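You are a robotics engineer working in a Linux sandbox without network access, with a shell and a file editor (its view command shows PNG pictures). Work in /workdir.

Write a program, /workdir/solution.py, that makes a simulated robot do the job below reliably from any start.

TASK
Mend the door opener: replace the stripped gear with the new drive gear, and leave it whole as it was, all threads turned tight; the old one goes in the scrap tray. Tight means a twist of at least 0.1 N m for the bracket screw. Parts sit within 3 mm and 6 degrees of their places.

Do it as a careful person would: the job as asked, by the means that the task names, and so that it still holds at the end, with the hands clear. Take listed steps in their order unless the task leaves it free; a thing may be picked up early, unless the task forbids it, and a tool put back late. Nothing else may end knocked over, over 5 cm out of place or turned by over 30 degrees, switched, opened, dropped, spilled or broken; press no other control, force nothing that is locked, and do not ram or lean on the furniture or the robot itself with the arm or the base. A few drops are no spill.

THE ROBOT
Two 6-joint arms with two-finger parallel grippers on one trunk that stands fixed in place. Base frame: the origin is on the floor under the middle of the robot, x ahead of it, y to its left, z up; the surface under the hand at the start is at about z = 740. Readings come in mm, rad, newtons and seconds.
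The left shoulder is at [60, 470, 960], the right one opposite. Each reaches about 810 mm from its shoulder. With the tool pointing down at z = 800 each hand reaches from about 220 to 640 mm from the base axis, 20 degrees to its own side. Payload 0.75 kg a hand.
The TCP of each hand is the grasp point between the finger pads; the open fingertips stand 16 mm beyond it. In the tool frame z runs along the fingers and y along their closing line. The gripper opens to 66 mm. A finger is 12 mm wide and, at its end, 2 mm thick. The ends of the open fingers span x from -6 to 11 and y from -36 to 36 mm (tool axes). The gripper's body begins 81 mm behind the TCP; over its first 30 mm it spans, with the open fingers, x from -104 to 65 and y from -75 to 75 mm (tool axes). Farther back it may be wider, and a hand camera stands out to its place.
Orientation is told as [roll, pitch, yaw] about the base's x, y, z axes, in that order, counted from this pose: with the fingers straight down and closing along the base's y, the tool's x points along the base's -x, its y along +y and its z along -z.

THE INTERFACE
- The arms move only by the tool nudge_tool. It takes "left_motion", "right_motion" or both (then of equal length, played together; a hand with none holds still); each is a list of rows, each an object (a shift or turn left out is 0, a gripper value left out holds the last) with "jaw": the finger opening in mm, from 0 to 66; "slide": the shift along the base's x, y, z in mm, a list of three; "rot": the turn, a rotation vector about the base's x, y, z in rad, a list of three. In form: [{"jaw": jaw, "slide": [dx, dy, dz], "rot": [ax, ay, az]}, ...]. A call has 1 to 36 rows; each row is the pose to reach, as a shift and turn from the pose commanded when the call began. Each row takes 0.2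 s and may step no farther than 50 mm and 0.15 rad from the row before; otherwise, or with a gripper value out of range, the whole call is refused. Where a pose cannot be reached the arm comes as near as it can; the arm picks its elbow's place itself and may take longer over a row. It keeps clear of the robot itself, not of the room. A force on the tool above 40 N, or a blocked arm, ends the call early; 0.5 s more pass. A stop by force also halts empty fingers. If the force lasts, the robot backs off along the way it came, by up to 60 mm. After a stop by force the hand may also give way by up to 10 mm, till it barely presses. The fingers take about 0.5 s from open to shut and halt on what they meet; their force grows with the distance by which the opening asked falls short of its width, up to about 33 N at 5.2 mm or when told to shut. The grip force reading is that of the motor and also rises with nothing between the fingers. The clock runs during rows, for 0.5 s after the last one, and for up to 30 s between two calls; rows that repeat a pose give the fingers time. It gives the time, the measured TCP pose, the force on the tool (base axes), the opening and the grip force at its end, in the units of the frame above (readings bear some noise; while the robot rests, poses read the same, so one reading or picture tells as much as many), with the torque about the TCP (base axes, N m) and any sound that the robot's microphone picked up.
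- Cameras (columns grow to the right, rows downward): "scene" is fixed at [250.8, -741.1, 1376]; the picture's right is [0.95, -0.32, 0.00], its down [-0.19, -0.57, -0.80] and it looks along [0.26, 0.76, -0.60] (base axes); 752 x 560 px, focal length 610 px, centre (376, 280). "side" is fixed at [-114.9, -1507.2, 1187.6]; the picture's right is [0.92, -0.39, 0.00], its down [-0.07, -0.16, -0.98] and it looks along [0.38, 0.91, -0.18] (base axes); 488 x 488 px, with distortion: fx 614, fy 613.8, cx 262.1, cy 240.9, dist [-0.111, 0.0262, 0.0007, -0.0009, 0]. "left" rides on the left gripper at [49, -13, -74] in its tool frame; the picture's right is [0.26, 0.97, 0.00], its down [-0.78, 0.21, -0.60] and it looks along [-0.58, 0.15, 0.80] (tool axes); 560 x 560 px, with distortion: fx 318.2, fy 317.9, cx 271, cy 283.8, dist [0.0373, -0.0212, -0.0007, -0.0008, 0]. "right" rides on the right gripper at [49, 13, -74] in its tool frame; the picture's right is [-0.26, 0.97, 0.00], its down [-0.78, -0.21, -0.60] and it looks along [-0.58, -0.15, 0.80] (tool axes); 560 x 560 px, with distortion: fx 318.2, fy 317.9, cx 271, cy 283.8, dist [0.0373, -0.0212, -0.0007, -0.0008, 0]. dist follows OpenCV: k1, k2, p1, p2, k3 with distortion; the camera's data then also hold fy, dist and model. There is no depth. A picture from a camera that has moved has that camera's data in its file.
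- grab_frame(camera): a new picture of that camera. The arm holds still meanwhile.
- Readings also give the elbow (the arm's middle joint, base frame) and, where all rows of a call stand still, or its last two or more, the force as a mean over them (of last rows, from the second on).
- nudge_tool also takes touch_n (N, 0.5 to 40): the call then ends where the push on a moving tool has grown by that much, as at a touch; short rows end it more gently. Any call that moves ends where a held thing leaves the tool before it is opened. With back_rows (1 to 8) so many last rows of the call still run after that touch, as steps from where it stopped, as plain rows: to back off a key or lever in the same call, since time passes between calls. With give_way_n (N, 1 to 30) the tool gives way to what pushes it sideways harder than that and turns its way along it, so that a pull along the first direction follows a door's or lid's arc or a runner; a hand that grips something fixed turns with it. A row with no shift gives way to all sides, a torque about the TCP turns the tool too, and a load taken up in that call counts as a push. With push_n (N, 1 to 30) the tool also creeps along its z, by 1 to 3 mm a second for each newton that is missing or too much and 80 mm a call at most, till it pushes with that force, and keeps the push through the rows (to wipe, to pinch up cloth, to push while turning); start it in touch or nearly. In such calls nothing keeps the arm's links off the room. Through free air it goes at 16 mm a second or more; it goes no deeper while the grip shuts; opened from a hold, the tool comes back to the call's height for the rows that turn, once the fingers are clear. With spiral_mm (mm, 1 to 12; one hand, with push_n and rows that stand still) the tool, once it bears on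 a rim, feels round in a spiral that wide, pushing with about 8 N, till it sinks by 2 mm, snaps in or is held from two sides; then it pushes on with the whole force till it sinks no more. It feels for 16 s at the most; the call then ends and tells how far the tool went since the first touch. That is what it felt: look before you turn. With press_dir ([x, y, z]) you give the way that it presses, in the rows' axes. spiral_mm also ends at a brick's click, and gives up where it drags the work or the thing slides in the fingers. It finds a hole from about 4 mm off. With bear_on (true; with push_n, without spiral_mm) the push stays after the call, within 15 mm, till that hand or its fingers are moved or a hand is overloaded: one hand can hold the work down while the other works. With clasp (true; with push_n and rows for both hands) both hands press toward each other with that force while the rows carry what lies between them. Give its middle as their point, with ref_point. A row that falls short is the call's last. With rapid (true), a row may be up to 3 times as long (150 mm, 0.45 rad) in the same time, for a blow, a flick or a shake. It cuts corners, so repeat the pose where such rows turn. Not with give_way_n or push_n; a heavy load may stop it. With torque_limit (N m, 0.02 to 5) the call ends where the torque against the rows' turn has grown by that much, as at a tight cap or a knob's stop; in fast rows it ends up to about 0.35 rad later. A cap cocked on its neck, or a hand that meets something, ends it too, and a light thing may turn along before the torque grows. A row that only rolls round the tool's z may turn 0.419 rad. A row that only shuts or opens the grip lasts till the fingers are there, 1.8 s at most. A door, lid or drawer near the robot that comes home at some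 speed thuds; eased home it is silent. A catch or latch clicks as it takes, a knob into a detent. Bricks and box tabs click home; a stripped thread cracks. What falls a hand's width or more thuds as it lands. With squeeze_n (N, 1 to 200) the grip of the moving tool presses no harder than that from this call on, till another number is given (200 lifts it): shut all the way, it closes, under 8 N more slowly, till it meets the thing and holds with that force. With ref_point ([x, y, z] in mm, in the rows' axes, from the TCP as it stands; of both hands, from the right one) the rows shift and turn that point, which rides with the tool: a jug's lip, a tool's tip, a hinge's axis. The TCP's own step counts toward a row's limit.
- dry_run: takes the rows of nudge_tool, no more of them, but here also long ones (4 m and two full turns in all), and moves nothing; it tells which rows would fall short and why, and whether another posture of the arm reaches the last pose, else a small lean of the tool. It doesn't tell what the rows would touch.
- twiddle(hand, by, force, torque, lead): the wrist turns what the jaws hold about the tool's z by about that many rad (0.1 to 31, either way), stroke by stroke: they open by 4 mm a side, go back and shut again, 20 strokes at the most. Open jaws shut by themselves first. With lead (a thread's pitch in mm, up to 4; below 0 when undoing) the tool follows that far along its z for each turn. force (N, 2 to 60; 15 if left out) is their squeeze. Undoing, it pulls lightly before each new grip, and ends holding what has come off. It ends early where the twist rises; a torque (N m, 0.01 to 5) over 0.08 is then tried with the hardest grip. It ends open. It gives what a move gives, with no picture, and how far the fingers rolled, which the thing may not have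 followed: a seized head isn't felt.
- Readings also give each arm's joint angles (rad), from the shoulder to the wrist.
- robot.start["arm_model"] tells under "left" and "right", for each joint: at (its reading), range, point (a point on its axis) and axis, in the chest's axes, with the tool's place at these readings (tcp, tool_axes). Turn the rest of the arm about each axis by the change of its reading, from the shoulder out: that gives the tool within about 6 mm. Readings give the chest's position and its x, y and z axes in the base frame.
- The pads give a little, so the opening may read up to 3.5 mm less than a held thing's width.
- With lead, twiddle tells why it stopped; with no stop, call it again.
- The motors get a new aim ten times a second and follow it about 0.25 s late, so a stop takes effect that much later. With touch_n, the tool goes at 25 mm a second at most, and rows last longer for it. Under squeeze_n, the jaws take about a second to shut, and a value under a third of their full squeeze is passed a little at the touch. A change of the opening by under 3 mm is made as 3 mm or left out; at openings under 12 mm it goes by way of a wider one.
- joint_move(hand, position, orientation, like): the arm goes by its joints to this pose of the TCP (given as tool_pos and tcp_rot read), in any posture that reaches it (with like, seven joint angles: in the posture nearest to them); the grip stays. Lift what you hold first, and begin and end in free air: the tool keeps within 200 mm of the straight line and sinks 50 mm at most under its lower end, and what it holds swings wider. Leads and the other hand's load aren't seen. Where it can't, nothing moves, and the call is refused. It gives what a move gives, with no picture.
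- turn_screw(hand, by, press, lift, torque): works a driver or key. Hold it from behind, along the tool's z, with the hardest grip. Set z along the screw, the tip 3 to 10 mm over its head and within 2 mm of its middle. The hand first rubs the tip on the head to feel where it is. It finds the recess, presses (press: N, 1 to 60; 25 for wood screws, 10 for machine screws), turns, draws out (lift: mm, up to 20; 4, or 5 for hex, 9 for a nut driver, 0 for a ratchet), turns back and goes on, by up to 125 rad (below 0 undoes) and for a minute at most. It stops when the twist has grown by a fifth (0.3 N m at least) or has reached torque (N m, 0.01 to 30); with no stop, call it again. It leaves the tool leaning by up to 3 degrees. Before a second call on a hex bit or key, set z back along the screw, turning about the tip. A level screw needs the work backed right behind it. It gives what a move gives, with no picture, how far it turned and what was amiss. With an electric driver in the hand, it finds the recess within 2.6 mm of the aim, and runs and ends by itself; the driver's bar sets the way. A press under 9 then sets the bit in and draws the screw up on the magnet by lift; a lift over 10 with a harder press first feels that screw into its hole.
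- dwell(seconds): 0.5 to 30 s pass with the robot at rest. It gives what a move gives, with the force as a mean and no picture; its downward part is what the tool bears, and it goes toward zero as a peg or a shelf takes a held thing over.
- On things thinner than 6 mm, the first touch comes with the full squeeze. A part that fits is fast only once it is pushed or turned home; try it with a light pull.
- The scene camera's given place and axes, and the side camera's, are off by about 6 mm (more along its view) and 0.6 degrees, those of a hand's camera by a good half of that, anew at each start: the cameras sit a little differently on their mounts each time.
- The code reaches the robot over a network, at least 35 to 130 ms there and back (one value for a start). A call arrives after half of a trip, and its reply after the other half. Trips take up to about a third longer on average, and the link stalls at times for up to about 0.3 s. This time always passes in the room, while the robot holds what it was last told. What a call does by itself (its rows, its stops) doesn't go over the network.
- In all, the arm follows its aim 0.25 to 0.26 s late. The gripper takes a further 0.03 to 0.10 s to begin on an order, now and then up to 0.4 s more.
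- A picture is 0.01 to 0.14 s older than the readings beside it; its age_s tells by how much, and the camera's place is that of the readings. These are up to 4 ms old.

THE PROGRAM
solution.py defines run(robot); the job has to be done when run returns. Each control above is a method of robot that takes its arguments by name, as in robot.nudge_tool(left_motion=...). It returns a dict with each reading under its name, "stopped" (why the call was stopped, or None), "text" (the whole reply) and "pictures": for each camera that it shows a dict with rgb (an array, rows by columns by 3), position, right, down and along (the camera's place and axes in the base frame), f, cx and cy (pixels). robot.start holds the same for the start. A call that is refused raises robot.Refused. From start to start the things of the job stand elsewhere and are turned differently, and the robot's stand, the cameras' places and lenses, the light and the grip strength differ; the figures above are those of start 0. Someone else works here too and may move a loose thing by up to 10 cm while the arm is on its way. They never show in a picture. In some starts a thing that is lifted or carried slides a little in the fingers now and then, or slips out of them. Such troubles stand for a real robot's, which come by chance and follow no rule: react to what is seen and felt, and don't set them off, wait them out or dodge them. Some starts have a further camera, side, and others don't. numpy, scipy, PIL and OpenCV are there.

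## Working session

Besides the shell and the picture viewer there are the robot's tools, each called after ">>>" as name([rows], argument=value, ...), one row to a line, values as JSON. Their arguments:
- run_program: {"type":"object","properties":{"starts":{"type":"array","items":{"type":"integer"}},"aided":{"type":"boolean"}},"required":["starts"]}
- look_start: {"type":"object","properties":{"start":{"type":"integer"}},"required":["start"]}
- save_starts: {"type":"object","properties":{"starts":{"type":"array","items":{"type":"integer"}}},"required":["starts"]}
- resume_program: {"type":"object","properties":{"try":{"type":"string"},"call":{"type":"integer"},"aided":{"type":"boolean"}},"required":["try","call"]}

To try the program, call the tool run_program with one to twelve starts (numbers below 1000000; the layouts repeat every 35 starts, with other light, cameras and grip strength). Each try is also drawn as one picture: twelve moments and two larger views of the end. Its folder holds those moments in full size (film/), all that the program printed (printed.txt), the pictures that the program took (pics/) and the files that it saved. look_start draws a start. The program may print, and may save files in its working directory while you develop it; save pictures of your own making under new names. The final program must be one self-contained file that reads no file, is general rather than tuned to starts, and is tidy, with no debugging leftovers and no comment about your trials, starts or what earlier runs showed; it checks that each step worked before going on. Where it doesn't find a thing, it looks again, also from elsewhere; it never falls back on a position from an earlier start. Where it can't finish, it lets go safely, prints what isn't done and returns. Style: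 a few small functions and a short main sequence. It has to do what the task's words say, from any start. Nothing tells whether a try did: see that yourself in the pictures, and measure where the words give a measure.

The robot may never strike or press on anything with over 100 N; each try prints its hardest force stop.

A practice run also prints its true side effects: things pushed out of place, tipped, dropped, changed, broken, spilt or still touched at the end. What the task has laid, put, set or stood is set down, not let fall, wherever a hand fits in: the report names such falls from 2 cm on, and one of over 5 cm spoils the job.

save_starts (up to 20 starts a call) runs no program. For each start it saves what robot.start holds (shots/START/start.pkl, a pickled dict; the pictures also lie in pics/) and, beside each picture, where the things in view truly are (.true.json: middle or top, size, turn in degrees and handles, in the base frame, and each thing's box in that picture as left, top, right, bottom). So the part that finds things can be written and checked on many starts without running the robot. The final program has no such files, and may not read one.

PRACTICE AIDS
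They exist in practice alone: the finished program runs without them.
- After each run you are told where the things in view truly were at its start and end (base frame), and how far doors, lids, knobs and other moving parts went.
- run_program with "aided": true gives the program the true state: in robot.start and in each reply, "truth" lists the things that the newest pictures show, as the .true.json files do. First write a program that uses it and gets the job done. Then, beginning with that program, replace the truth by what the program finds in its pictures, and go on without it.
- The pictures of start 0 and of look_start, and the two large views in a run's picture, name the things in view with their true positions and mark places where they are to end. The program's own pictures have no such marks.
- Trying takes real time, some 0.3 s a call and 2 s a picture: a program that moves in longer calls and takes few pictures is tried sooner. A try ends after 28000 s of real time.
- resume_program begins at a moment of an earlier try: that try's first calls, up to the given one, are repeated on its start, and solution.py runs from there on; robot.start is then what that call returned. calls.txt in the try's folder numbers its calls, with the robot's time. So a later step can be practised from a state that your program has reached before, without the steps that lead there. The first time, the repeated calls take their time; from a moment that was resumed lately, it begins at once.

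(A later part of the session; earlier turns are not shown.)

>>> run_program(starts=[1024,1025,1026,1027,1028,1029,1030,1031,1032,1033,1034,1035])

```text
start 1024: the program ran to its end; ended at 1697 s after 1071 calls; force stops 0; side effects: none; picture: runs/099_start1024/film.png
truly, at the start (base frame, mm): new drive gear middle [350.0, 224.0, 755.0], turned -66.0 degrees; bearing bracket middle [400.0, -40.0, 818.0], turned -90.0 degrees; chain sprocket middle [400.0, -40.0, 833.0], turned -90.0 degrees; bracket screw middle [400.0, 18.0, 811.0], turned -90.0 degrees; bracket screw middle [400.0, -98.0, 811.0], turned -90.0 degrees; shaft cap middle [400.0, -40.0, 851.0], turned -90.0 degrees; stripped gear middle [400.0, -40.0, 789.0], turned -90.0 degrees; scrap tray inside top [476.0, -228.0, 744.0], turned -8.0 degrees; cross screwdriver middle [318.0, -344.0, 848.0], turned -108.0 degrees; screw block middle [315.0, -280.0, 775.0], turned -90.0 degrees; scrap tray middle [476.0, -228.0, 754.0], turned -98.0 degrees
truly, at the end (base frame, mm): new drive gear middle [400.0, -40.0, 789.0], turned -80.0 degrees; bearing bracket middle [400.0, -41.0, 818.0], turned -91.0 degrees; chain sprocket middle [400.0, -40.0, 833.0], turned -89.0 degrees; bracket screw middle [400.0, 18.0, 811.0], turned -136.0 degrees; bracket screw middle [400.0, -98.0, 811.0], turned -117.0 degrees; shaft cap middle [400.0, -40.0, 851.0], turned -58.0 degrees; stripped gear middle [478.0, -223.0, 759.0], turned -152.0 degrees; scrap tray inside top [476.0, -228.0, 744.0], turned -8.0 degrees; cross screwdriver middle [315.0, -342.0, 848.0], turned -74.0 degrees; screw block middle [315.0, -280.0, 775.0], turned -90.0 degrees; scrap tray middle [476.0, -228.0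, 754.0], turned -98.0 degrees
The new gear is in, and the opener is whole again.

start 1025: the program ran to its end; ended at 1607 s after 950 calls; force stops 1, the hardest at 40 N; side effects: none; picture: runs/099_start1025/film.png
truly, at the start (base frame, mm): new drive gear middle [523.0, 304.0, 755.0], turned 75.0 degrees; bearing bracket middle [400.0, 10.0, 818.0], turned -90.0 degrees; chain sprocket middle [400.0, 10.0, 833.0], turned -90.0 degrees; bracket screw middle [400.0, 68.0, 811.0], turned -90.0 degrees; bracket screw middle [400.0, -48.0, 811.0], turned -90.0 degrees; shaft cap middle [400.0, 10.0, 851.0], turned -90.0 degrees; stripped gear middle [400.0, 10.0, 789.0], turned -90.0 degrees; scrap tray inside top [634.0, -214.0, 744.0], turned -9.0 degrees; cross screwdriver middle [335.0, -335.0, 848.0], turned -112.0 degrees; screw block middle [337.0, -271.0, 775.0], turned -94.0 degrees; scrap tray middle [634.0, -214.0, 754.0], turned -99.0 degrees
truly, at the end (base frame, mm): new drive gear middle [400.0, 10.0, 789.0], turned -3.0 degrees; bearing bracket middle [400.0, 10.0, 818.0], turned -91.0 degrees; chain sprocket middle [400.0, 10.0, 833.0], turned -89.0 degrees; bracket screw middle [400.0, 68.0, 811.0], turned -133.0 degrees; bracket screw middle [400.0, -48.0, 811.0], turned -127.0 degrees; shaft cap middle [400.0, 10.0, 851.0], turned -88.0 degrees; stripped gear middle [640.0, -217.0, 759.0], turned -121.0 degrees; scrap tray inside top [634.0, -214.0, 744.0], turned -9.0 degrees; cross screwdriver middle [330.0, -336.0, 848.0], turned -41.0 degrees; screw block middle [337.0, -271.0, 775.0], turned -94.0 degrees
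Trying again: the new gear is not where it was.
The new gear is in, and the opener is whole again.

start 1026: the program ran to its end; ended at 1551 s after 955 calls; force stops 0; side effects: none; picture: runs/099_start1026/film.png
truly, at the start (base frame, mm): new drive gear middle [670.0, 300.0, 755.0], turned -31.0 degrees; bearing bracket middle [450.0, -90.0, 818.0], turned -90.0 degrees; chain sprocket middle [450.0, -90.0, 833.0], turned -90.0 degrees; bracket screw middle [450.0, -32.0, 811.0], turned -90.0 degrees; bracket screw middle [450.0, -148.0, 811.0], turned -90.0 degrees; shaft cap middle [450.0, -90.0, 851.0], turned -90.0 degrees; stripped gear middle [450.0, -90.0, 789.0], turned -90.0 degrees; scrap tray inside top [519.0, -331.0, 744.0], turned -7.0 degrees; cross screwdriver middle [352.0, -446.0, 848.0], turned -130.0 degrees; screw block middle [373.0, -386.0, 775.0], turned -112.0 degrees; scrap tray middle [519.0, -331.0, 754.0], turned -97.0 degrees
truly, at the end (base frame, mm): new drive gear middle [450.0, -90.0, 789.0], turned -70.0 degrees; bearing bracket middle [450.0, -90.0, 818.0], turned -90.0 degrees; chain sprocket middle [450.0, -90.0, 833.0], turned -97.0 degrees; bracket screw middle [450.0, -148.0, 811.0], turned -176.0 degrees; shaft cap middle [450.0, -90.0, 851.0], turned -97.0 degrees; stripped gear middle [521.0, -335.0, 759.0], turned -157.0 degrees; scrap tray inside top [519.0, -331.0, 744.0], turned -7.0 degrees; cross screwdriver middle [352.0, -445.0, 848.0], turned -123.0 degrees; screw block middle [373.0, -386.0, 775.0], turned -112.0 degrees; scrap tray middle [519.0, -331.0, 754.0], turned -97.0 degrees
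Trying again: the new gear has moved.
The new gear is in, and the opener is whole again.

start 1027: the program ran to its end; ended at 1519 s after 937 calls; force stops 0; side effects: none; picture: runs/099_start1027/film.png
truly, at the start (base frame, mm): new drive gear middle [508.0, 221.0, 755.0], turned 101.0 degrees; bearing bracket middle [350.0, 60.0, 818.0], turned -90.0 degrees; chain sprocket middle [350.0, 60.0, 833.0], turned -90.0 degrees; bracket screw middle [350.0, 118.0, 811.0], turned -90.0 degrees; bracket screw middle [350.0, 2.0, 811.0], turned -90.0 degrees; shaft cap middle [350.0, 60.0, 851.0], turned -90.0 degrees; stripped gear middle [350.0, 60.0, 789.0], turned -90.0 degrees; scrap tray inside top [496.0, -139.0, 744.0], turned -2.0 degrees; cross screwdriver middle [341.0, -289.0, 848.0], turned -120.0 degrees; screw block middle [352.0, -227.0, 775.0], turned -102.0 degrees; scrap tray middle [496.0, -139.0, 754.0], turned -92.0 degrees
truly, at the end (base frame, mm): new drive gear middle [350.0, 60.0, 789.0], turned 39.0 degrees; bearing bracket middle [350.0, 60.0, 818.0], turned -91.0 degrees; chain sprocket middle [350.0, 59.0, 833.0], turned -91.0 degrees; bracket screw middle [350.0, 118.0, 811.0], turned -173.0 degrees; bracket screw middle [350.0, 2.0, 811.0], turned -89.0 degrees; shaft cap middle [350.0, 60.0, 851.0], turned -70.0 degrees; stripped gear middle [497.0, -131.0, 759.0], turned -138.0 degrees; scrap tray inside top [496.0, -139.0, 744.0], turned -2.0 degrees; cross screwdriver middle [337.0, -290.0, 848.0], turned -50.0 degrees; screw block middle [353.0, -227.0, 775.0], turned -101.0 degrees
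The new gear is in, and the opener is whole again.

start 1028: the program ran to its end; ended at 1648 s after 988 calls; force stops 0; side effects: none; picture: runs/099_start1028/film.png
truly, at the start (base frame, mm): new drive gear middle [551.0, 277.0, 755.0], turned 89.0 degrees; bearing bracket middle [350.0, 60.0, 818.0], turned -90.0 degrees; chain sprocket middle [350.0, 60.0, 833.0], turned -90.0 degrees; bracket screw middle [350.0, 118.0, 811.0], turned -90.0 degrees; bracket screw middle [350.0, 2.0, 811.0], turned -90.0 degrees; shaft cap middle [350.0, 60.0, 851.0], turned -90.0 degrees; stripped gear middle [350.0, 60.0, 789.0], turned -90.0 degrees; scrap tray inside top [476.0, -155.0, 744.0], turned -33.0 degrees; cross screwdriver middle [334.0, -264.0, 848.0], turned -98.0 degrees; screw block middle [320.0, -202.0, 775.0], turned -80.0 degrees; scrap tray middle [476.0, -155.0, 754.0], turned -123.0 degrees; leaflet middle [710.0, -8.0, 873.0], turned -81.0 degrees
truly, at the end (base frame, mm): new drive gear middle [350.0, 60.0, 789.0], turned 30.0 degrees; bearing bracket middle [350.0, 61.0, 818.0], turned -91.0 degrees; chain sprocket middle [350.0, 60.0, 833.0], turned -91.0 degrees; bracket screw middle [350.0, 118.0, 811.0], turned -142.0 degrees; bracket screw middle [350.0, 2.0, 811.0], turned -114.0 degrees; shaft cap middle [350.0, 60.0, 851.0], turned -91.0 degrees; stripped gear middle [469.0, -164.0, 759.0], turned -133.0 degrees; scrap tray inside top [476.0, -155.0, 744.0], turned -33.0 degrees; cross screwdriver middle [328.0, -263.0, 848.0], turned -49.0 degrees; screw block middle [320.0, -202.0, 775.0], turned -80.0 degrees; scrap tray middle [476.0, -155.0, 754.0], turned -123.0 degrees
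Trying again: the scrap tray has moved.
The new gear is in, and the opener is whole again.

start 1029: the program ran to its end; ended at 1500 s after 944 calls; force stops 0; side effects: none; picture: runs/099_start1029/film.png
truly, at the start (base frame, mm): new drive gear middle [644.0, 134.0, 755.0], turned 132.0 degrees; bearing bracket middle [450.0, 60.0, 818.0], turned -90.0 degrees; chain sprocket middle [450.0, 60.0, 833.0], turned -90.0 degrees; bracket screw middle [450.0, 118.0, 811.0], turned -90.0 degrees; bracket screw middle [450.0, 2.0, 811.0], turned -90.0 degrees; shaft cap middle [450.0, 60.0, 851.0], turned -90.0 degrees; stripped gear middle [450.0, 60.0, 789.0], turned -90.0 degrees; scrap tray inside top [632.0, -132.0, 744.0], turned -12.0 degrees; cross screwdriver middle [331.0, -310.0, 848.0], turned -109.0 degrees; screw block middle [329.0, -247.0, 775.0], turned -91.0 degrees; scrap tray middle [632.0, -132.0, 754.0], turned -102.0 degrees
truly, at the end (base frame, mm): new drive gear middle [450.0, 60.0, 789.0], turned 145.0 degrees; bearing bracket middle [450.0, 61.0, 818.0], turned -91.0 degrees; chain sprocket middle [450.0, 60.0, 833.0], turned -84.0 degrees; bracket screw middle [450.0, 118.0, 811.0], turned -180.0 degrees; bracket screw middle [450.0, 2.0, 811.0], turned 124.0 degrees; shaft cap middle [450.0, 60.0, 851.0], turned -86.0 degrees; stripped gear middle [636.0, -135.0, 759.0], turned -109.0 degrees; scrap tray inside top [632.0, -132.0, 744.0], turned -12.0 degrees; cross screwdriver middle [331.0, -310.0, 848.0], turned -94.0 degrees; screw block middle [329.0, -247.0, 775.0], turned -91.0 degrees
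The new gear is in, and the opener is whole again.

start 1030: the program ran to its end; ended at 1502 s after 911 calls; force stops 0; side effects: none; picture: runs/099_start1030/film.png
truly, at the start (base frame, mm): new drive gear middle [464.0, 322.0, 755.0], turned -63.0 degrees; bearing bracket middle [400.0, 60.0, 818.0], turned -90.0 degrees; chain sprocket middle [400.0, 60.0, 833.0], turned -90.0 degrees; bracket screw middle [400.0, 118.0, 811.0], turned -90.0 degrees; bracket screw middle [400.0, 2.0, 811.0], turned -90.0 degrees; shaft cap middle [400.0, 60.0, 851.0], turned -90.0 degrees; stripped gear middle [400.0, 60.0, 789.0], turned -90.0 degrees; scrap tray inside top [529.0, -180.0, 744.0], turned 1.0 degrees; cross screwdriver middle [404.0, -317.0, 848.0], turned -94.0 degrees; screw block middle [386.0, -256.0, 775.0], turned -76.0 degrees; scrap tray middle [529.0, -180.0, 754.0], turned -89.0 degrees; leaflet middle [742.0, -42.0, 873.0], turned -87.0 degrees
truly, at the end (base frame, mm): new drive gear middle [400.0, 60.0, 789.0], turned -72.0 degrees; bearing bracket middle [400.0, 61.0, 818.0], turned -91.0 degrees; chain sprocket middle [400.0, 60.0, 833.0], turned -86.0 degrees; bracket screw middle [400.0, 118.0, 811.0], turned -139.0 degrees; shaft cap middle [400.0, 60.0, 851.0], turned -88.0 degrees; stripped gear middle [538.0, -181.0, 759.0], turned -97.0 degrees; scrap tray inside top [529.0, -180.0, 744.0], turned 2.0 degrees; cross screwdriver middle [400.0, -319.0, 848.0], turned -25.0 degrees; screw block middle [387.0, -256.0, 775.0], turned -75.0 degrees; scrap tray middle [529.0, -180.0, 754.0], turned -88.0 degrees
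The new gear is in, and the opener is whole again.

start 1031: the program ran to its end; ended at 1510 s after 925 calls; force stops 0; side effects: none; picture: runs/099_start1031/film.png
truly, at the start (base frame, mm): new drive gear middle [462.0, 263.0, 755.0], turned -57.0 degrees; bearing bracket middle [400.0, 10.0, 818.0], turned -90.0 degrees; chain sprocket middle [400.0, 10.0, 833.0], turned -90.0 degrees; bracket screw middle [400.0, 68.0, 811.0], turned -90.0 degrees; bracket screw middle [400.0, -48.0, 811.0], turned -90.0 degrees; shaft cap middle [400.0, 10.0, 851.0], turned -90.0 degrees; stripped gear middle [400.0, 10.0, 789.0], turned -90.0 degrees; scrap tray inside top [435.0, -196.0, 744.0], turned 2.0 degrees; cross screwdriver middle [327.0, -304.0, 848.0], turned -99.0 degrees; screw block middle [313.0, -242.0, 775.0], turned -81.0 degrees; scrap tray middle [435.0, -196.0, 754.0], turned -88.0 degrees; leaflet middle [751.0, 4.0, 873.0], turned -102.0 degrees
truly, at the end (base frame, mm): new drive gear middle [400.0, 10.0, 789.0], turned -81.0 degrees; bearing bracket middle [400.0, 9.0, 818.0], turned -90.0 degrees; chain sprocket middle [400.0, 11.0, 833.0], turned -90.0 degrees; bracket screw middle [400.0, 68.0, 811.0], turned 175.0 degrees; bracket screw middle [400.0, -48.0, 811.0], turned -121.0 degrees; shaft cap middle [400.0, 10.0, 851.0], turned -89.0 degrees; stripped gear middle [437.0, -194.0, 759.0], turned -149.0 degrees; scrap tray inside top [435.0, -195.0, 744.0], turned 2.0 degrees; cross screwdriver middle [321.0, -304.0, 848.0], turned -40.0 degrees; screw block middle [314.0, -242.0, 775.0], turned -80.0 degrees; scrap tray middle [435.0, -195.0, 754.0], turned -88.0 degrees
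The new gear is in, and the opener is whole again.

start 1032: the program ran to its end; ended at 1554 s after 960 calls; force stops 0; side effects: none; picture: runs/099_start1032/film.png
truly, at the start (base frame, mm): new drive gear middle [431.0, 427.0, 755.0], turned 90.0 degrees; bearing bracket middle [400.0, 60.0, 818.0], turned -90.0 degrees; chain sprocket middle [400.0, 60.0, 833.0], turned -90.0 degrees; bracket screw middle [400.0, 118.0, 811.0], turned -90.0 degrees; bracket screw middle [400.0, 2.0, 811.0], turned -90.0 degrees; shaft cap middle [400.0, 60.0, 851.0], turned -90.0 degrees; stripped gear middle [400.0, 60.0, 789.0], turned -90.0 degrees; scrap tray inside top [552.0, -148.0, 744.0], turned -28.0 degrees; cross screwdriver middle [362.0, -322.0, 848.0], turned -135.0 degrees; screw block middle [388.0, -264.0, 775.0], turned -117.0 degrees; scrap tray middle [552.0, -148.0, 754.0], turned -118.0 degrees
truly, at the end (base frame, mm): new drive gear middle [400.0, 60.0, 789.0], turned 10.0 degrees; bearing bracket middle [400.0, 61.0, 818.0], turned -91.0 degrees; chain sprocket middle [400.0, 60.0, 833.0], turned -88.0 degrees; bracket screw middle [400.0, 118.0, 811.0], turned -157.0 degrees; bracket screw middle [400.0, 2.0, 811.0], turned -154.0 degrees; shaft cap middle [400.0, 60.0, 851.0], turned -88.0 degrees; stripped gear middle [556.0, -148.0, 759.0], turned -97.0 degrees; scrap tray inside top [552.0, -148.0, 744.0], turned -28.0 degrees; cross screwdriver middle [355.0, -320.0, 848.0], turned -64.0 degrees; screw block middle [389.0, -264.0, 775.0], turned -117.0 degrees
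The new gear is in, and the opener is whole again.

start 1033: the program ran to its end; ended at 1574 s after 964 calls; force stops 0; side effects: none; picture: runs/099_start1033/film.png
truly, at the start (base frame, mm): new drive gear middle [447.0, 272.0, 755.0], turned 172.0 degrees; bearing bracket middle [400.0, 10.0, 818.0], turned -90.0 degrees; chain sprocket middle [400.0, 10.0, 833.0], turned -90.0 degrees; bracket screw middle [400.0, 68.0, 811.0], turned -90.0 degrees; bracket screw middle [400.0, -48.0, 811.0], turned -90.0 degrees; shaft cap middle [400.0, 10.0, 851.0], turned -90.0 degrees; stripped gear middle [400.0, 10.0, 789.0], turned -90.0 degrees; scrap tray inside top [581.0, -247.0, 744.0], turned -28.0 degrees; cross screwdriver middle [325.0, -353.0, 848.0], turned -127.0 degrees; screw block middle [343.0, -293.0, 775.0], turned -109.0 degrees; scrap tray middle [581.0, -247.0, 754.0], turned -118.0 degrees
truly, at the end (base frame, mm): new drive gear middle [400.0, 10.0, 789.0], turned 166.0 degrees; bearing bracket middle [399.0, 10.0, 818.0], turned -91.0 degrees; chain sprocket middle [400.0, 10.0, 833.0], turned -69.0 degrees; bracket screw middle [400.0, 68.0, 811.0], turned -148.0 degrees; bracket screw middle [400.0, -48.0, 811.0], turned -83.0 degrees; shaft cap middle [400.0, 10.0, 851.0], turned -111.0 degrees; stripped gear middle [583.0, -242.0, 759.0], turned -161.0 degrees; scrap tray inside top [581.0, -247.0, 744.0], turned -28.0 degrees; cross screwdriver middle [321.0, -357.0, 848.0], turned -30.0 degrees; screw block middle [344.0, -293.0, 775.0], turned -109.0 degrees
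The new gear is in, and the opener is whole again.

start 1034: the program ran to its end; ended at 1610 s after 977 calls; force stops 0; side effects: none; picture: runs/099_start1034/film.png
truly, at the start (base frame, mm): new drive gear middle [603.0, 188.0, 755.0], turned 148.0 degrees; bearing bracket middle [450.0, 60.0, 818.0], turned -90.0 degrees; chain sprocket middle [450.0, 60.0, 833.0], turned -90.0 degrees; bracket screw middle [450.0, 118.0, 811.0], turned -90.0 degrees; bracket screw middle [450.0, 2.0, 811.0], turned -90.0 degrees; shaft cap middle [450.0, 60.0, 851.0], turned -90.0 degrees; stripped gear middle [450.0, 60.0, 789.0], turned -90.0 degrees; scrap tray inside top [586.0, -123.0, 744.0], turned -8.0 degrees; cross screwdriver middle [447.0, -215.0, 848.0], turned -94.0 degrees; screw block middle [428.0, -154.0, 775.0], turned -76.0 degrees; scrap tray middle [586.0, -123.0, 754.0], turned -98.0 degrees
truly, at the end (base frame, mm): new drive gear middle [450.0, 60.0, 789.0], turned 112.0 degrees; bearing bracket middle [450.0, 61.0, 818.0], turned -91.0 degrees; chain sprocket middle [450.0, 60.0, 833.0], turned -82.0 degrees; bracket screw middle [450.0, 118.0, 811.0], turned -138.0 degrees; bracket screw middle [450.0, 2.0, 811.0], turned -168.0 degrees; shaft cap middle [450.0, 60.0, 851.0], turned -83.0 degrees; stripped gear middle [588.0, -128.0, 759.0], turned -148.0 degrees; scrap tray inside top [586.0, -123.0, 744.0], turned -8.0 degrees; cross screwdriver middle [448.0, -218.0, 848.0], turned -94.0 degrees; screw block middle [429.0, -154.0, 775.0], turned -75.0 degrees
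Trying again: the scrap tray has moved.
The new gear is in, and the opener is whole again.

start 1035: the program ran to its end; ended at 1586 s after 924 calls; force stops 0; side effects: none; picture: runs/099_start1035/film.png
truly, at the start (base frame, mm): new drive gear middle [594.0, 290.0, 755.0], turned 73.0 degrees; bearing bracket middle [450.0, -40.0, 818.0], turned -90.0 degrees; chain sprocket middle [450.0, -40.0, 833.0], turned -90.0 degrees; bracket screw middle [450.0, 18.0, 811.0], turned -90.0 degrees; bracket screw middle [450.0, -98.0, 811.0], turned -90.0 degrees; shaft cap middle [450.0, -40.0, 851.0], turned -90.0 degrees; stripped gear middle [450.0, -40.0, 789.0], turned -90.0 degrees; scrap tray inside top [498.0, -275.0, 744.0], turned -14.0 degrees; cross screwdriver middle [356.0, -325.0, 848.0], turned -99.0 degrees; screw block middle [343.0, -264.0, 775.0], turned -81.0 degrees; scrap tray middle [498.0, -275.0, 754.0], turned -104.0 degrees
truly, at the end (base frame, mm): new drive gear middle [450.0, -40.0, 789.0], turned 36.0 degrees; bearing bracket middle [450.0, -41.0, 818.0], turned -90.0 degrees; chain sprocket middle [450.0, -40.0, 833.0], turned -95.0 degrees; bracket screw middle [450.0, 18.0, 811.0], turned -153.0 degrees; bracket screw middle [450.0, -98.0, 811.0], turned -135.0 degrees; shaft cap middle [450.0, -40.0, 851.0], turned -96.0 degrees; stripped gear middle [501.0, -273.0, 759.0], turned -150.0 degrees; scrap tray inside top [498.0, -275.0, 744.0], turned -14.0 degrees; cross screwdriver middle [350.0, -327.0, 848.0], turned -34.0 degrees; screw block middle [344.0, -264.0, 775.0], turned -80.0 degrees; scrap tray middle [498.0, -275.0, 754.0], turned -104.0 degrees
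The new gear is in, and the opener is whole again.
```

>>> run_program(starts=[1036,1037,1038,1039,1040,1041,1042,1043,1044,1045,1046,1047])

```text
start 1036: the program ran to its end; ended at 1554 s after 937 calls; force stops 0; side effects: none; picture: runs/100_start1036/film.png
truly, at the start (base frame, mm): new drive gear middle [539.0, 358.0, 755.0], turned -81.0 degrees; bearing bracket middle [400.0, 10.0, 818.0], turned -90.0 degrees; chain sprocket middle [400.0, 10.0, 833.0], turned -90.0 degrees; bracket screw middle [400.0, 68.0, 811.0], turned -90.0 degrees; bracket screw middle [400.0, -48.0, 811.0], turned -90.0 degrees; shaft cap middle [400.0, 10.0, 851.0], turned -90.0 degrees; stripped gear middle [400.0, 10.0, 789.0], turned -90.0 degrees; scrap tray inside top [523.0, -210.0, 744.0], turned 20.0 degrees; cross screwdriver middle [318.0, -380.0, 848.0], turned -126.0 degrees; screw block middle [335.0, -319.0, 775.0], turned -108.0 degrees; scrap tray middle [523.0, -210.0, 754.0], turned -70.0 degrees
truly, at the end (base frame, mm): new drive gear middle [400.0, 10.0, 789.0], turned -163.0 degrees; bearing bracket middle [400.0, 10.0, 818.0], turned -91.0 degrees; chain sprocket middle [400.0, 10.0, 833.0], turned -90.0 degrees; bracket screw middle [400.0, 68.0, 811.0], turned -115.0 degrees; bracket screw middle [400.0, -48.0, 811.0], turned -121.0 degrees; shaft cap middle [400.0, 10.0, 851.0], turned -89.0 degrees; stripped gear middle [522.0, -210.0, 759.0], turned -158.0 degrees; scrap tray inside top [523.0, -210.0, 744.0], turned 20.0 degrees; cross screwdriver middle [314.0, -384.0, 848.0], turned -43.0 degrees; screw block middle [335.0, -319.0, 775.0], turned -108.0 degrees; scrap tray middle [523.0, -210.0, 754.0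], turned -70.0 degrees
The new gear is in, and the opener is whole again.

start 1037: the program ran to its end; ended at 1468 s after 952 calls; force stops 0; side effects: none; picture: runs/100_start1037/film.png
truly, at the start (base frame, mm): new drive gear middle [487.0, 181.0, 755.0], turned -106.0 degrees; bearing bracket middle [450.0, -140.0, 818.0], turned -90.0 degrees; chain sprocket middle [450.0, -140.0, 833.0], turned -90.0 degrees; bracket screw middle [450.0, -82.0, 811.0], turned -90.0 degrees; bracket screw middle [450.0, -198.0, 811.0], turned -90.0 degrees; shaft cap middle [450.0, -140.0, 851.0], turned -90.0 degrees; stripped gear middle [450.0, -140.0, 789.0], turned -90.0 degrees; scrap tray inside top [562.0, -351.0, 744.0], turned -17.0 degrees; cross screwdriver middle [384.0, -501.0, 848.0], turned -78.0 degrees; screw block middle [349.0, -447.0, 775.0], turned -60.0 degrees; scrap tray middle [562.0, -351.0, 754.0], turned -107.0 degrees
truly, at the end (base frame, mm): new drive gear middle [450.0, -140.0, 789.0], turned 163.0 degrees; bearing bracket middle [450.0, -140.0, 818.0], turned -90.0 degrees; chain sprocket middle [450.0, -140.0, 833.0], turned -91.0 degrees; bracket screw middle [450.0, -82.0, 811.0], turned -134.0 degrees; bracket screw middle [450.0, -198.0, 811.0], turned -138.0 degrees; shaft cap middle [450.0, -140.0, 851.0], turned -90.0 degrees; stripped gear middle [564.0, -352.0, 759.0], turned -75.0 degrees; scrap tray inside top [562.0, -351.0, 744.0], turned -17.0 degrees; cross screwdriver middle [378.0, -500.0, 848.0], turned -45.0 degrees; screw block middle [350.0, -447.0, 775.0], turned -60.0 degrees; scrap tray middle [562.0, -351.0, 754.0], turned -107.0 degrees
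Trying again: the scrap tray has moved.
The new gear is in, and the opener is whole again.

start 1038: the program ran to its end; ended at 1510 s after 945 calls; force stops 0; side effects: none; picture: runs/100_start1038/film.png
truly, at the start (base frame, mm): new drive gear middle [505.0, 149.0, 755.0], turned 157.0 degrees; bearing bracket middle [350.0, -40.0, 818.0], turned -90.0 degrees; chain sprocket middle [350.0, -40.0, 833.0], turned -90.0 degrees; bracket screw middle [350.0, 18.0, 811.0], turned -90.0 degrees; bracket screw middle [350.0, -98.0, 811.0], turned -90.0 degrees; shaft cap middle [350.0, -40.0, 851.0], turned -90.0 degrees; stripped gear middle [350.0, -40.0, 789.0], turned -90.0 degrees; scrap tray inside top [496.0, -286.0, 744.0], turned -14.0 degrees; cross screwdriver middle [325.0, -303.0, 848.0], turned -111.0 degrees; screw block middle [325.0, -240.0, 775.0], turned -93.0 degrees; scrap tray middle [496.0, -286.0, 754.0], turned -104.0 degrees
truly, at the end (base frame, mm): new drive gear middle [350.0, -40.0, 789.0], turned 115.0 degrees; bearing bracket middle [350.0, -41.0, 818.0], turned -89.0 degrees; chain sprocket middle [350.0, -40.0, 833.0], turned -89.0 degrees; bracket screw middle [350.0, 18.0, 811.0], turned -131.0 degrees; bracket screw middle [350.0, -98.0, 811.0], turned -137.0 degrees; shaft cap middle [350.0, -40.0, 851.0], turned -119.0 degrees; stripped gear middle [498.0, -289.0, 759.0], turned -142.0 degrees; scrap tray inside top [496.0, -286.0, 744.0], turned -14.0 degrees; cross screwdriver middle [325.0, -307.0, 848.0], turned -160.0 degrees; screw block middle [329.0, -240.0, 775.0], turned -96.0 degrees; scrap tray middle [496.0, -286.0, 754.0], turned -104.0 degrees
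The new gear is in, and the opener is whole again.

start 1039: the program ran to its end; ended at 1521 s after 956 calls; force stops 0; side effects: none; picture: runs/100_start1039/film.png
truly, at the start (base frame, mm): new drive gear middle [466.0, 219.0, 755.0], turned 119.0 degrees; bearing bracket middle [400.0, -40.0, 818.0], turned -90.0 degrees; chain sprocket middle [400.0, -40.0, 833.0], turned -90.0 degrees; bracket screw middle [400.0, 18.0, 811.0], turned -90.0 degrees; bracket screw middle [400.0, -98.0, 811.0], turned -90.0 degrees; shaft cap middle [400.0, -40.0, 851.0], turned -90.0 degrees; stripped gear middle [400.0, -40.0, 789.0], turned -90.0 degrees; scrap tray inside top [484.0, -276.0, 744.0], turned 28.0 degrees; cross screwdriver middle [350.0, -308.0, 848.0], turned -83.0 degrees; screw block middle [321.0, -252.0, 775.0], turned -65.0 degrees; scrap tray middle [484.0, -276.0, 754.0], turned -62.0 degrees; leaflet middle [695.0, 50.0, 873.0], turned -92.0 degrees
truly, at the end (base frame, mm): new drive gear middle [400.0, -40.0, 789.0], turned 111.0 degrees; bearing bracket middle [400.0, -39.0, 818.0], turned -91.0 degrees; chain sprocket middle [400.0, -40.0, 833.0], turned -92.0 degrees; bracket screw middle [400.0, 18.0, 811.0], turned -170.0 degrees; bracket screw middle [400.0, -98.0, 811.0], turned -176.0 degrees; shaft cap middle [400.0, -40.0, 851.0], turned -92.0 degrees; stripped gear middle [487.0, -273.0, 759.0], turned -159.0 degrees; scrap tray inside top [484.0, -276.0, 744.0], turned 28.0 degrees; cross screwdriver middle [347.0, -306.0, 848.0], turned -53.0 degrees; screw block middle [322.0, -252.0, 775.0], turned -65.0 degrees; scrap tray middle [484.0, -276.0, 754.0], turned -62.0 degrees
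The new gear is in, and the opener is whole again.

start 1040: the program ran to its end; ended at 1507 s after 936 calls; force stops 0; side effects: none; picture: runs/100_start1040/film.png
truly, at the start (base frame, mm): new drive gear middle [492.0, 149.0, 755.0], turned -155.0 degrees; bearing bracket middle [350.0, -90.0, 818.0], turned -90.0 degrees; chain sprocket middle [350.0, -90.0, 833.0], turned -90.0 degrees; bracket screw middle [350.0, -32.0, 811.0], turned -90.0 degrees; bracket screw middle [350.0, -148.0, 811.0], turned -90.0 degrees; shaft cap middle [350.0, -90.0, 851.0], turned -90.0 degrees; stripped gear middle [350.0, -90.0, 789.0], turned -90.0 degrees; scrap tray inside top [498.0, -344.0, 744.0], turned 18.0 degrees; cross screwdriver middle [307.0, -377.0, 848.0], turned -129.0 degrees; screw block middle [326.0, -316.0, 775.0], turned -111.0 degrees; scrap tray middle [498.0, -344.0, 754.0], turned -72.0 degrees
truly, at the end (base frame, mm): new drive gear middle [350.0, -90.0, 789.0], turned -147.0 degrees; bearing bracket middle [349.0, -90.0, 818.0], turned -90.0 degrees; chain sprocket middle [350.0, -90.0, 833.0], turned -91.0 degrees; bracket screw middle [350.0, -32.0, 811.0], turned -103.0 degrees; bracket screw middle [350.0, -148.0, 811.0], turned -145.0 degrees; shaft cap middle [350.0, -90.0, 851.0], turned -91.0 degrees; stripped gear middle [503.0, -340.0, 759.0], turned -166.0 degrees; scrap tray inside top [498.0, -344.0, 744.0], turned 17.0 degrees; cross screwdriver middle [308.0, -377.0, 848.0], turned -144.0 degrees; screw block middle [326.0, -316.0, 775.0], turned -111.0 degrees; scrap tray middle [498.0, -344.0, 754.0], turned -73.0 degrees
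The new gear is in, and the opener is whole again.

start 1041: the program ran to its end; ended at 1555 s after 948 calls; force stops 1, the hardest at 40 N; side effects: none; picture: runs/100_start1041/film.png
truly, at the start (base frame, mm): new drive gear middle [585.0, 292.0, 755.0], turned 28.0 degrees; bearing bracket middle [450.0, 10.0, 818.0], turned -90.0 degrees; chain sprocket middle [450.0, 10.0, 833.0], turned -90.0 degrees; bracket screw middle [450.0, 68.0, 811.0], turned -90.0 degrees; bracket screw middle [450.0, -48.0, 811.0], turned -90.0 degrees; shaft cap middle [450.0, 10.0, 851.0], turned -90.0 degrees; stripped gear middle [450.0, 10.0, 789.0], turned -90.0 degrees; scrap tray inside top [578.0, -189.0, 744.0], turned -7.0 degrees; cross screwdriver middle [398.0, -365.0, 848.0], turned -110.0 degrees; screw block middle [397.0, -301.0, 775.0], turned -92.0 degrees
truly, at the end (base frame, mm): new drive gear middle [450.0, 10.0, 789.0], turned -3.0 degrees; bearing bracket middle [450.0, 11.0, 818.0], turned -90.0 degrees; chain sprocket middle [450.0, 10.0, 833.0], turned -85.0 degrees; bracket screw middle [450.0, 68.0, 811.0], turned -144.0 degrees; bracket screw middle [450.0, -48.0, 811.0], turned -106.0 degrees; shaft cap middle [450.0, 10.0, 851.0], turned -88.0 degrees; stripped gear middle [587.0, -198.0, 759.0], turned -112.0 degrees; scrap tray inside top [578.0, -189.0, 744.0], turned -7.0 degrees; cross screwdriver middle [392.0, -366.0, 848.0], turned -35.0 degrees; screw block middle [397.0, -301.0, 775.0], turned -92.0 degrees
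Trying again: the sprocket is not in the hand.
The new gear is in, and the opener is whole again.

start 1042: the program ran to its end; ended at 1460 s after 911 calls; force stops 0; side effects: none; picture: runs/100_start1042/film.png
truly, at the start (base frame, mm): new drive gear middle [517.0, -20.0, 755.0], turned 92.0 degrees; bearing bracket middle [350.0, -40.0, 818.0], turned -90.0 degrees; chain sprocket middle [350.0, -40.0, 833.0], turned -90.0 degrees; bracket screw middle [350.0, 18.0, 811.0], turned -90.0 degrees; bracket screw middle [350.0, -98.0, 811.0], turned -90.0 degrees; shaft cap middle [350.0, -40.0, 851.0], turned -90.0 degrees; stripped gear middle [350.0, -40.0, 789.0], turned -90.0 degrees; scrap tray inside top [491.0, -242.0, 744.0], turned 26.0 degrees; cross screwdriver middle [321.0, -385.0, 848.0], turned -118.0 degrees; screw block middle [329.0, -322.0, 775.0], turned -100.0 degrees; scrap tray middle [491.0, -242.0, 754.0], turned -64.0 degrees
truly, at the end (base frame, mm): new drive gear middle [350.0, -40.0, 789.0], turned 78.0 degrees; bearing bracket middle [350.0, -40.0, 818.0], turned -91.0 degrees; chain sprocket middle [350.0, -40.0, 833.0], turned -122.0 degrees; bracket screw middle [350.0, 18.0, 811.0], turned -166.0 degrees; bracket screw middle [350.0, -98.0, 811.0], turned -173.0 degrees; shaft cap middle [350.0, -40.0, 851.0], turned -87.0 degrees; stripped gear middle [490.0, -243.0, 759.0], turned -138.0 degrees; scrap tray inside top [491.0, -242.0, 744.0], turned 26.0 degrees; cross screwdriver middle [316.0, -382.0, 848.0], turned -69.0 degrees; screw block middle [329.0, -322.0, 775.0], turned -100.0 degrees; scrap tray middle [491.0, -242.0, 754.0], turned -64.0 degrees
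The new gear is in, and the opener is whole again.

start 1043: the program ran to its end; ended at 1566 s after 954 calls; force stops 0; side effects: none; picture: runs/100_start1043/film.png
truly, at the start (base frame, mm): new drive gear middle [504.0, 326.0, 755.0], turned -130.0 degrees; bearing bracket middle [450.0, -40.0, 818.0], turned -90.0 degrees; chain sprocket middle [450.0, -40.0, 833.0], turned -90.0 degrees; bracket screw middle [450.0, 18.0, 811.0], turned -90.0 degrees; bracket screw middle [450.0, -98.0, 811.0], turned -90.0 degrees; shaft cap middle [450.0, -40.0, 851.0], turned -90.0 degrees; stripped gear middle [450.0, -40.0, 789.0], turned -90.0 degrees; scrap tray inside top [551.0, -258.0, 744.0], turned 15.0 degrees; cross screwdriver middle [424.0, -420.0, 848.0], turned -81.0 degrees; screw block middle [393.0, -365.0, 775.0], turned -63.0 degrees; scrap tray middle [551.0, -258.0, 754.0], turned -75.0 degrees
truly, at the end (base frame, mm): new drive gear middle [450.0, -40.0, 789.0], turned -162.0 degrees; bearing bracket middle [450.0, -39.0, 818.0], turned -91.0 degrees; chain sprocket middle [450.0, -40.0, 833.0], turned -94.0 degrees; bracket screw middle [450.0, 18.0, 811.0], turned -134.0 degrees; bracket screw middle [450.0, -98.0, 811.0], turned -154.0 degrees; shaft cap middle [450.0, -40.0, 851.0], turned -93.0 degrees; stripped gear middle [551.0, -258.0, 759.0], turned -148.0 degrees; scrap tray inside top [551.0, -258.0, 744.0], turned 15.0 degrees; cross screwdriver middle [420.0, -421.0, 848.0], turned -27.0 degrees; screw block middle [394.0, -365.0, 775.0], turned -62.0 degrees; scrap tray middle [551.0, -258.0, 754.0], turned -75.0 degrees
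The new gear is in, and the opener is whole again.

start 1044: the program ran to its end; ended at 1601 s after 999 calls; force stops 0; side effects: none; picture: runs/100_start1044/film.png
truly, at the start (base frame, mm): new drive gear middle [683.0, 300.0, 755.0], turned 117.0 degrees; bearing bracket middle [400.0, 10.0, 818.0], turned -90.0 degrees; chain sprocket middle [400.0, 10.0, 833.0], turned -90.0 degrees; bracket screw middle [400.0, 68.0, 811.0], turned -90.0 degrees; bracket screw middle [400.0, -48.0, 811.0], turned -90.0 degrees; shaft cap middle [400.0, 10.0, 851.0], turned -90.0 degrees; stripped gear middle [400.0, 10.0, 789.0], turned -90.0 degrees; scrap tray inside top [473.0, -228.0, 744.0], turned -1.0 degrees; cross screwdriver middle [302.0, -296.0, 848.0], turned -108.0 degrees; screw block middle [300.0, -233.0, 775.0], turned -90.0 degrees; scrap tray middle [473.0, -228.0, 754.0], turned -91.0 degrees
truly, at the end (base frame, mm): new drive gear middle [400.0, 10.0, 789.0], turned 81.0 degrees; bearing bracket middle [400.0, 11.0, 818.0], turned -91.0 degrees; chain sprocket middle [400.0, 9.0, 833.0], turned -92.0 degrees; bracket screw middle [400.0, 68.0, 811.0], turned -134.0 degrees; bracket screw middle [400.0, -48.0, 811.0], turned -102.0 degrees; shaft cap middle [400.0, 10.0, 851.0], turned -90.0 degrees; stripped gear middle [477.0, -224.0, 759.0], turned -135.0 degrees; scrap tray inside top [473.0, -228.0, 744.0], turned -1.0 degrees; cross screwdriver middle [301.0, -296.0, 848.0], turned -99.0 degrees; screw block middle [299.0, -233.0, 775.0], turned -91.0 degrees; scrap tray middle [473.0, -228.0, 754.0], turned -91.0 degrees
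Trying again: the bracket is not in the hand.
The new gear is in, and the opener is whole again.

start 1045: the program ran to its end; ended at 1474 s after 944 calls; force stops 0; side effects: none; picture: runs/100_start1045/film.png
truly, at the start (base frame, mm): new drive gear middle [554.0, 169.0, 755.0], turned -107.0 degrees; bearing bracket middle [400.0, -40.0, 818.0], turned -90.0 degrees; chain sprocket middle [400.0, -40.0, 833.0], turned -90.0 degrees; bracket screw middle [400.0, 18.0, 811.0], turned -90.0 degrees; bracket screw middle [400.0, -98.0, 811.0], turned -90.0 degrees; shaft cap middle [400.0, -40.0, 851.0], turned -90.0 degrees; stripped gear middle [400.0, -40.0, 789.0], turned -90.0 degrees; scrap tray inside top [527.0, -282.0, 744.0], turned -5.0 degrees; cross screwdriver middle [383.0, -379.0, 848.0], turned -74.0 degrees; screw block middle [346.0, -329.0, 775.0], turned -56.0 degrees; scrap tray middle [527.0, -282.0, 754.0], turned -95.0 degrees
truly, at the end (base frame, mm): new drive gear middle [400.0, -40.0, 789.0], turned -53.0 degrees; bearing bracket middle [400.0, -40.0, 818.0], turned -91.0 degrees; chain sprocket middle [400.0, -40.0, 833.0], turned -55.0 degrees; bracket screw middle [400.0, 18.0, 811.0], turned -137.0 degrees; bracket screw middle [400.0, -98.0, 811.0], turned 140.0 degrees; shaft cap middle [400.0, -40.0, 851.0], turned -91.0 degrees; stripped gear middle [529.0, -285.0, 759.0], turned -160.0 degrees; scrap tray inside top [527.0, -282.0, 744.0], turned -5.0 degrees; cross screwdriver middle [378.0, -380.0, 848.0], turned -31.0 degrees; screw block middle [346.0, -329.0, 775.0], turned -56.0 degrees; scrap tray middle [527.0, -282.0, 754.0], turned -95.0 degrees
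Trying again: the scrap tray has moved.
The new gear is in, and the opener is whole again.

start 1046: the program ran to its end; ended at 1531 s after 917 calls; force stops 0; side effects: none; picture: runs/100_start1046/film.png
truly, at the start (base frame, mm): new drive gear middle [530.0, 378.0, 755.0], turned 179.0 degrees; bearing bracket middle [400.0, 10.0, 818.0], turned -90.0 degrees; chain sprocket middle [400.0, 10.0, 833.0], turned -90.0 degrees; bracket screw middle [400.0, 68.0, 811.0], turned -90.0 degrees; bracket screw middle [400.0, -48.0, 811.0], turned -90.0 degrees; shaft cap middle [400.0, 10.0, 851.0], turned -90.0 degrees; stripped gear middle [400.0, 10.0, 789.0], turned -90.0 degrees; scrap tray inside top [429.0, -247.0, 744.0], turned -2.0 degrees; cross screwdriver middle [320.0, -327.0, 848.0], turned -99.0 degrees; screw block middle [307.0, -265.0, 775.0], turned -81.0 degrees; scrap tray middle [429.0, -247.0, 754.0], turned -92.0 degrees
truly, at the end (base frame, mm): new drive gear middle [400.0, 10.0, 789.0], turned 97.0 degrees; bearing bracket middle [400.0, 10.0, 818.0], turned -91.0 degrees; chain sprocket middle [400.0, 9.0, 833.0], turned -89.0 degrees; bracket screw middle [400.0, 68.0, 811.0], turned 171.0 degrees; bracket screw middle [400.0, -48.0, 811.0], turned -138.0 degrees; shaft cap middle [400.0, 10.0, 851.0], turned -90.0 degrees; stripped gear middle [435.0, -248.0, 759.0], turned -133.0 degrees; scrap tray inside top [429.0, -247.0, 744.0], turned -2.0 degrees; cross screwdriver middle [318.0, -331.0, 848.0], turned -23.0 degrees; screw block middle [307.0, -265.0, 775.0], turned -80.0 degrees; scrap tray middle [429.0, -247.0, 754.0], turned -92.0 degrees
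The new gear is in, and the opener is whole again.

start 1047: the program ran to its end; ended at 1575 s after 953 calls; force stops 0; side effects: none; picture: runs/100_start1047/film.png
truly, at the start (base frame, mm): new drive gear middle [612.0, 176.0, 755.0], turned 76.0 degrees; bearing bracket middle [450.0, 60.0, 818.0], turned -90.0 degrees; chain sprocket middle [450.0, 60.0, 833.0], turned -90.0 degrees; bracket screw middle [450.0, 118.0, 811.0], turned -90.0 degrees; bracket screw middle [450.0, 2.0, 811.0], turned -90.0 degrees; shaft cap middle [450.0, 60.0, 851.0], turned -90.0 degrees; stripped gear middle [450.0, 60.0, 789.0], turned -90.0 degrees; scrap tray inside top [674.0, -151.0, 744.0], turned -35.0 degrees; cross screwdriver middle [349.0, -235.0, 848.0], turned -121.0 degrees; screw block middle [360.0, -173.0, 775.0], turned -103.0 degrees; scrap tray middle [674.0, -151.0, 754.0], turned -125.0 degrees
truly, at the end (base frame, mm): new drive gear middle [450.0, 60.0, 789.0], turned 39.0 degrees; bearing bracket middle [451.0, 60.0, 818.0], turned -89.0 degrees; chain sprocket middle [450.0, 60.0, 833.0], turned -86.0 degrees; bracket screw middle [450.0, 118.0, 811.0], turned -141.0 degrees; bracket screw middle [450.0, 2.0, 811.0], turned -176.0 degrees; shaft cap middle [450.0, 60.0, 851.0], turned -88.0 degrees; stripped gear middle [681.0, -151.0, 759.0], turned -117.0 degrees; scrap tray inside top [674.0, -151.0, 744.0], turned -35.0 degrees; cross screwdriver middle [343.0, -235.0, 848.0], turned -46.0 degrees; screw block middle [361.0, -172.0, 775.0], turned -103.0 degrees
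The new gear is in, and the opener is whole again.
```

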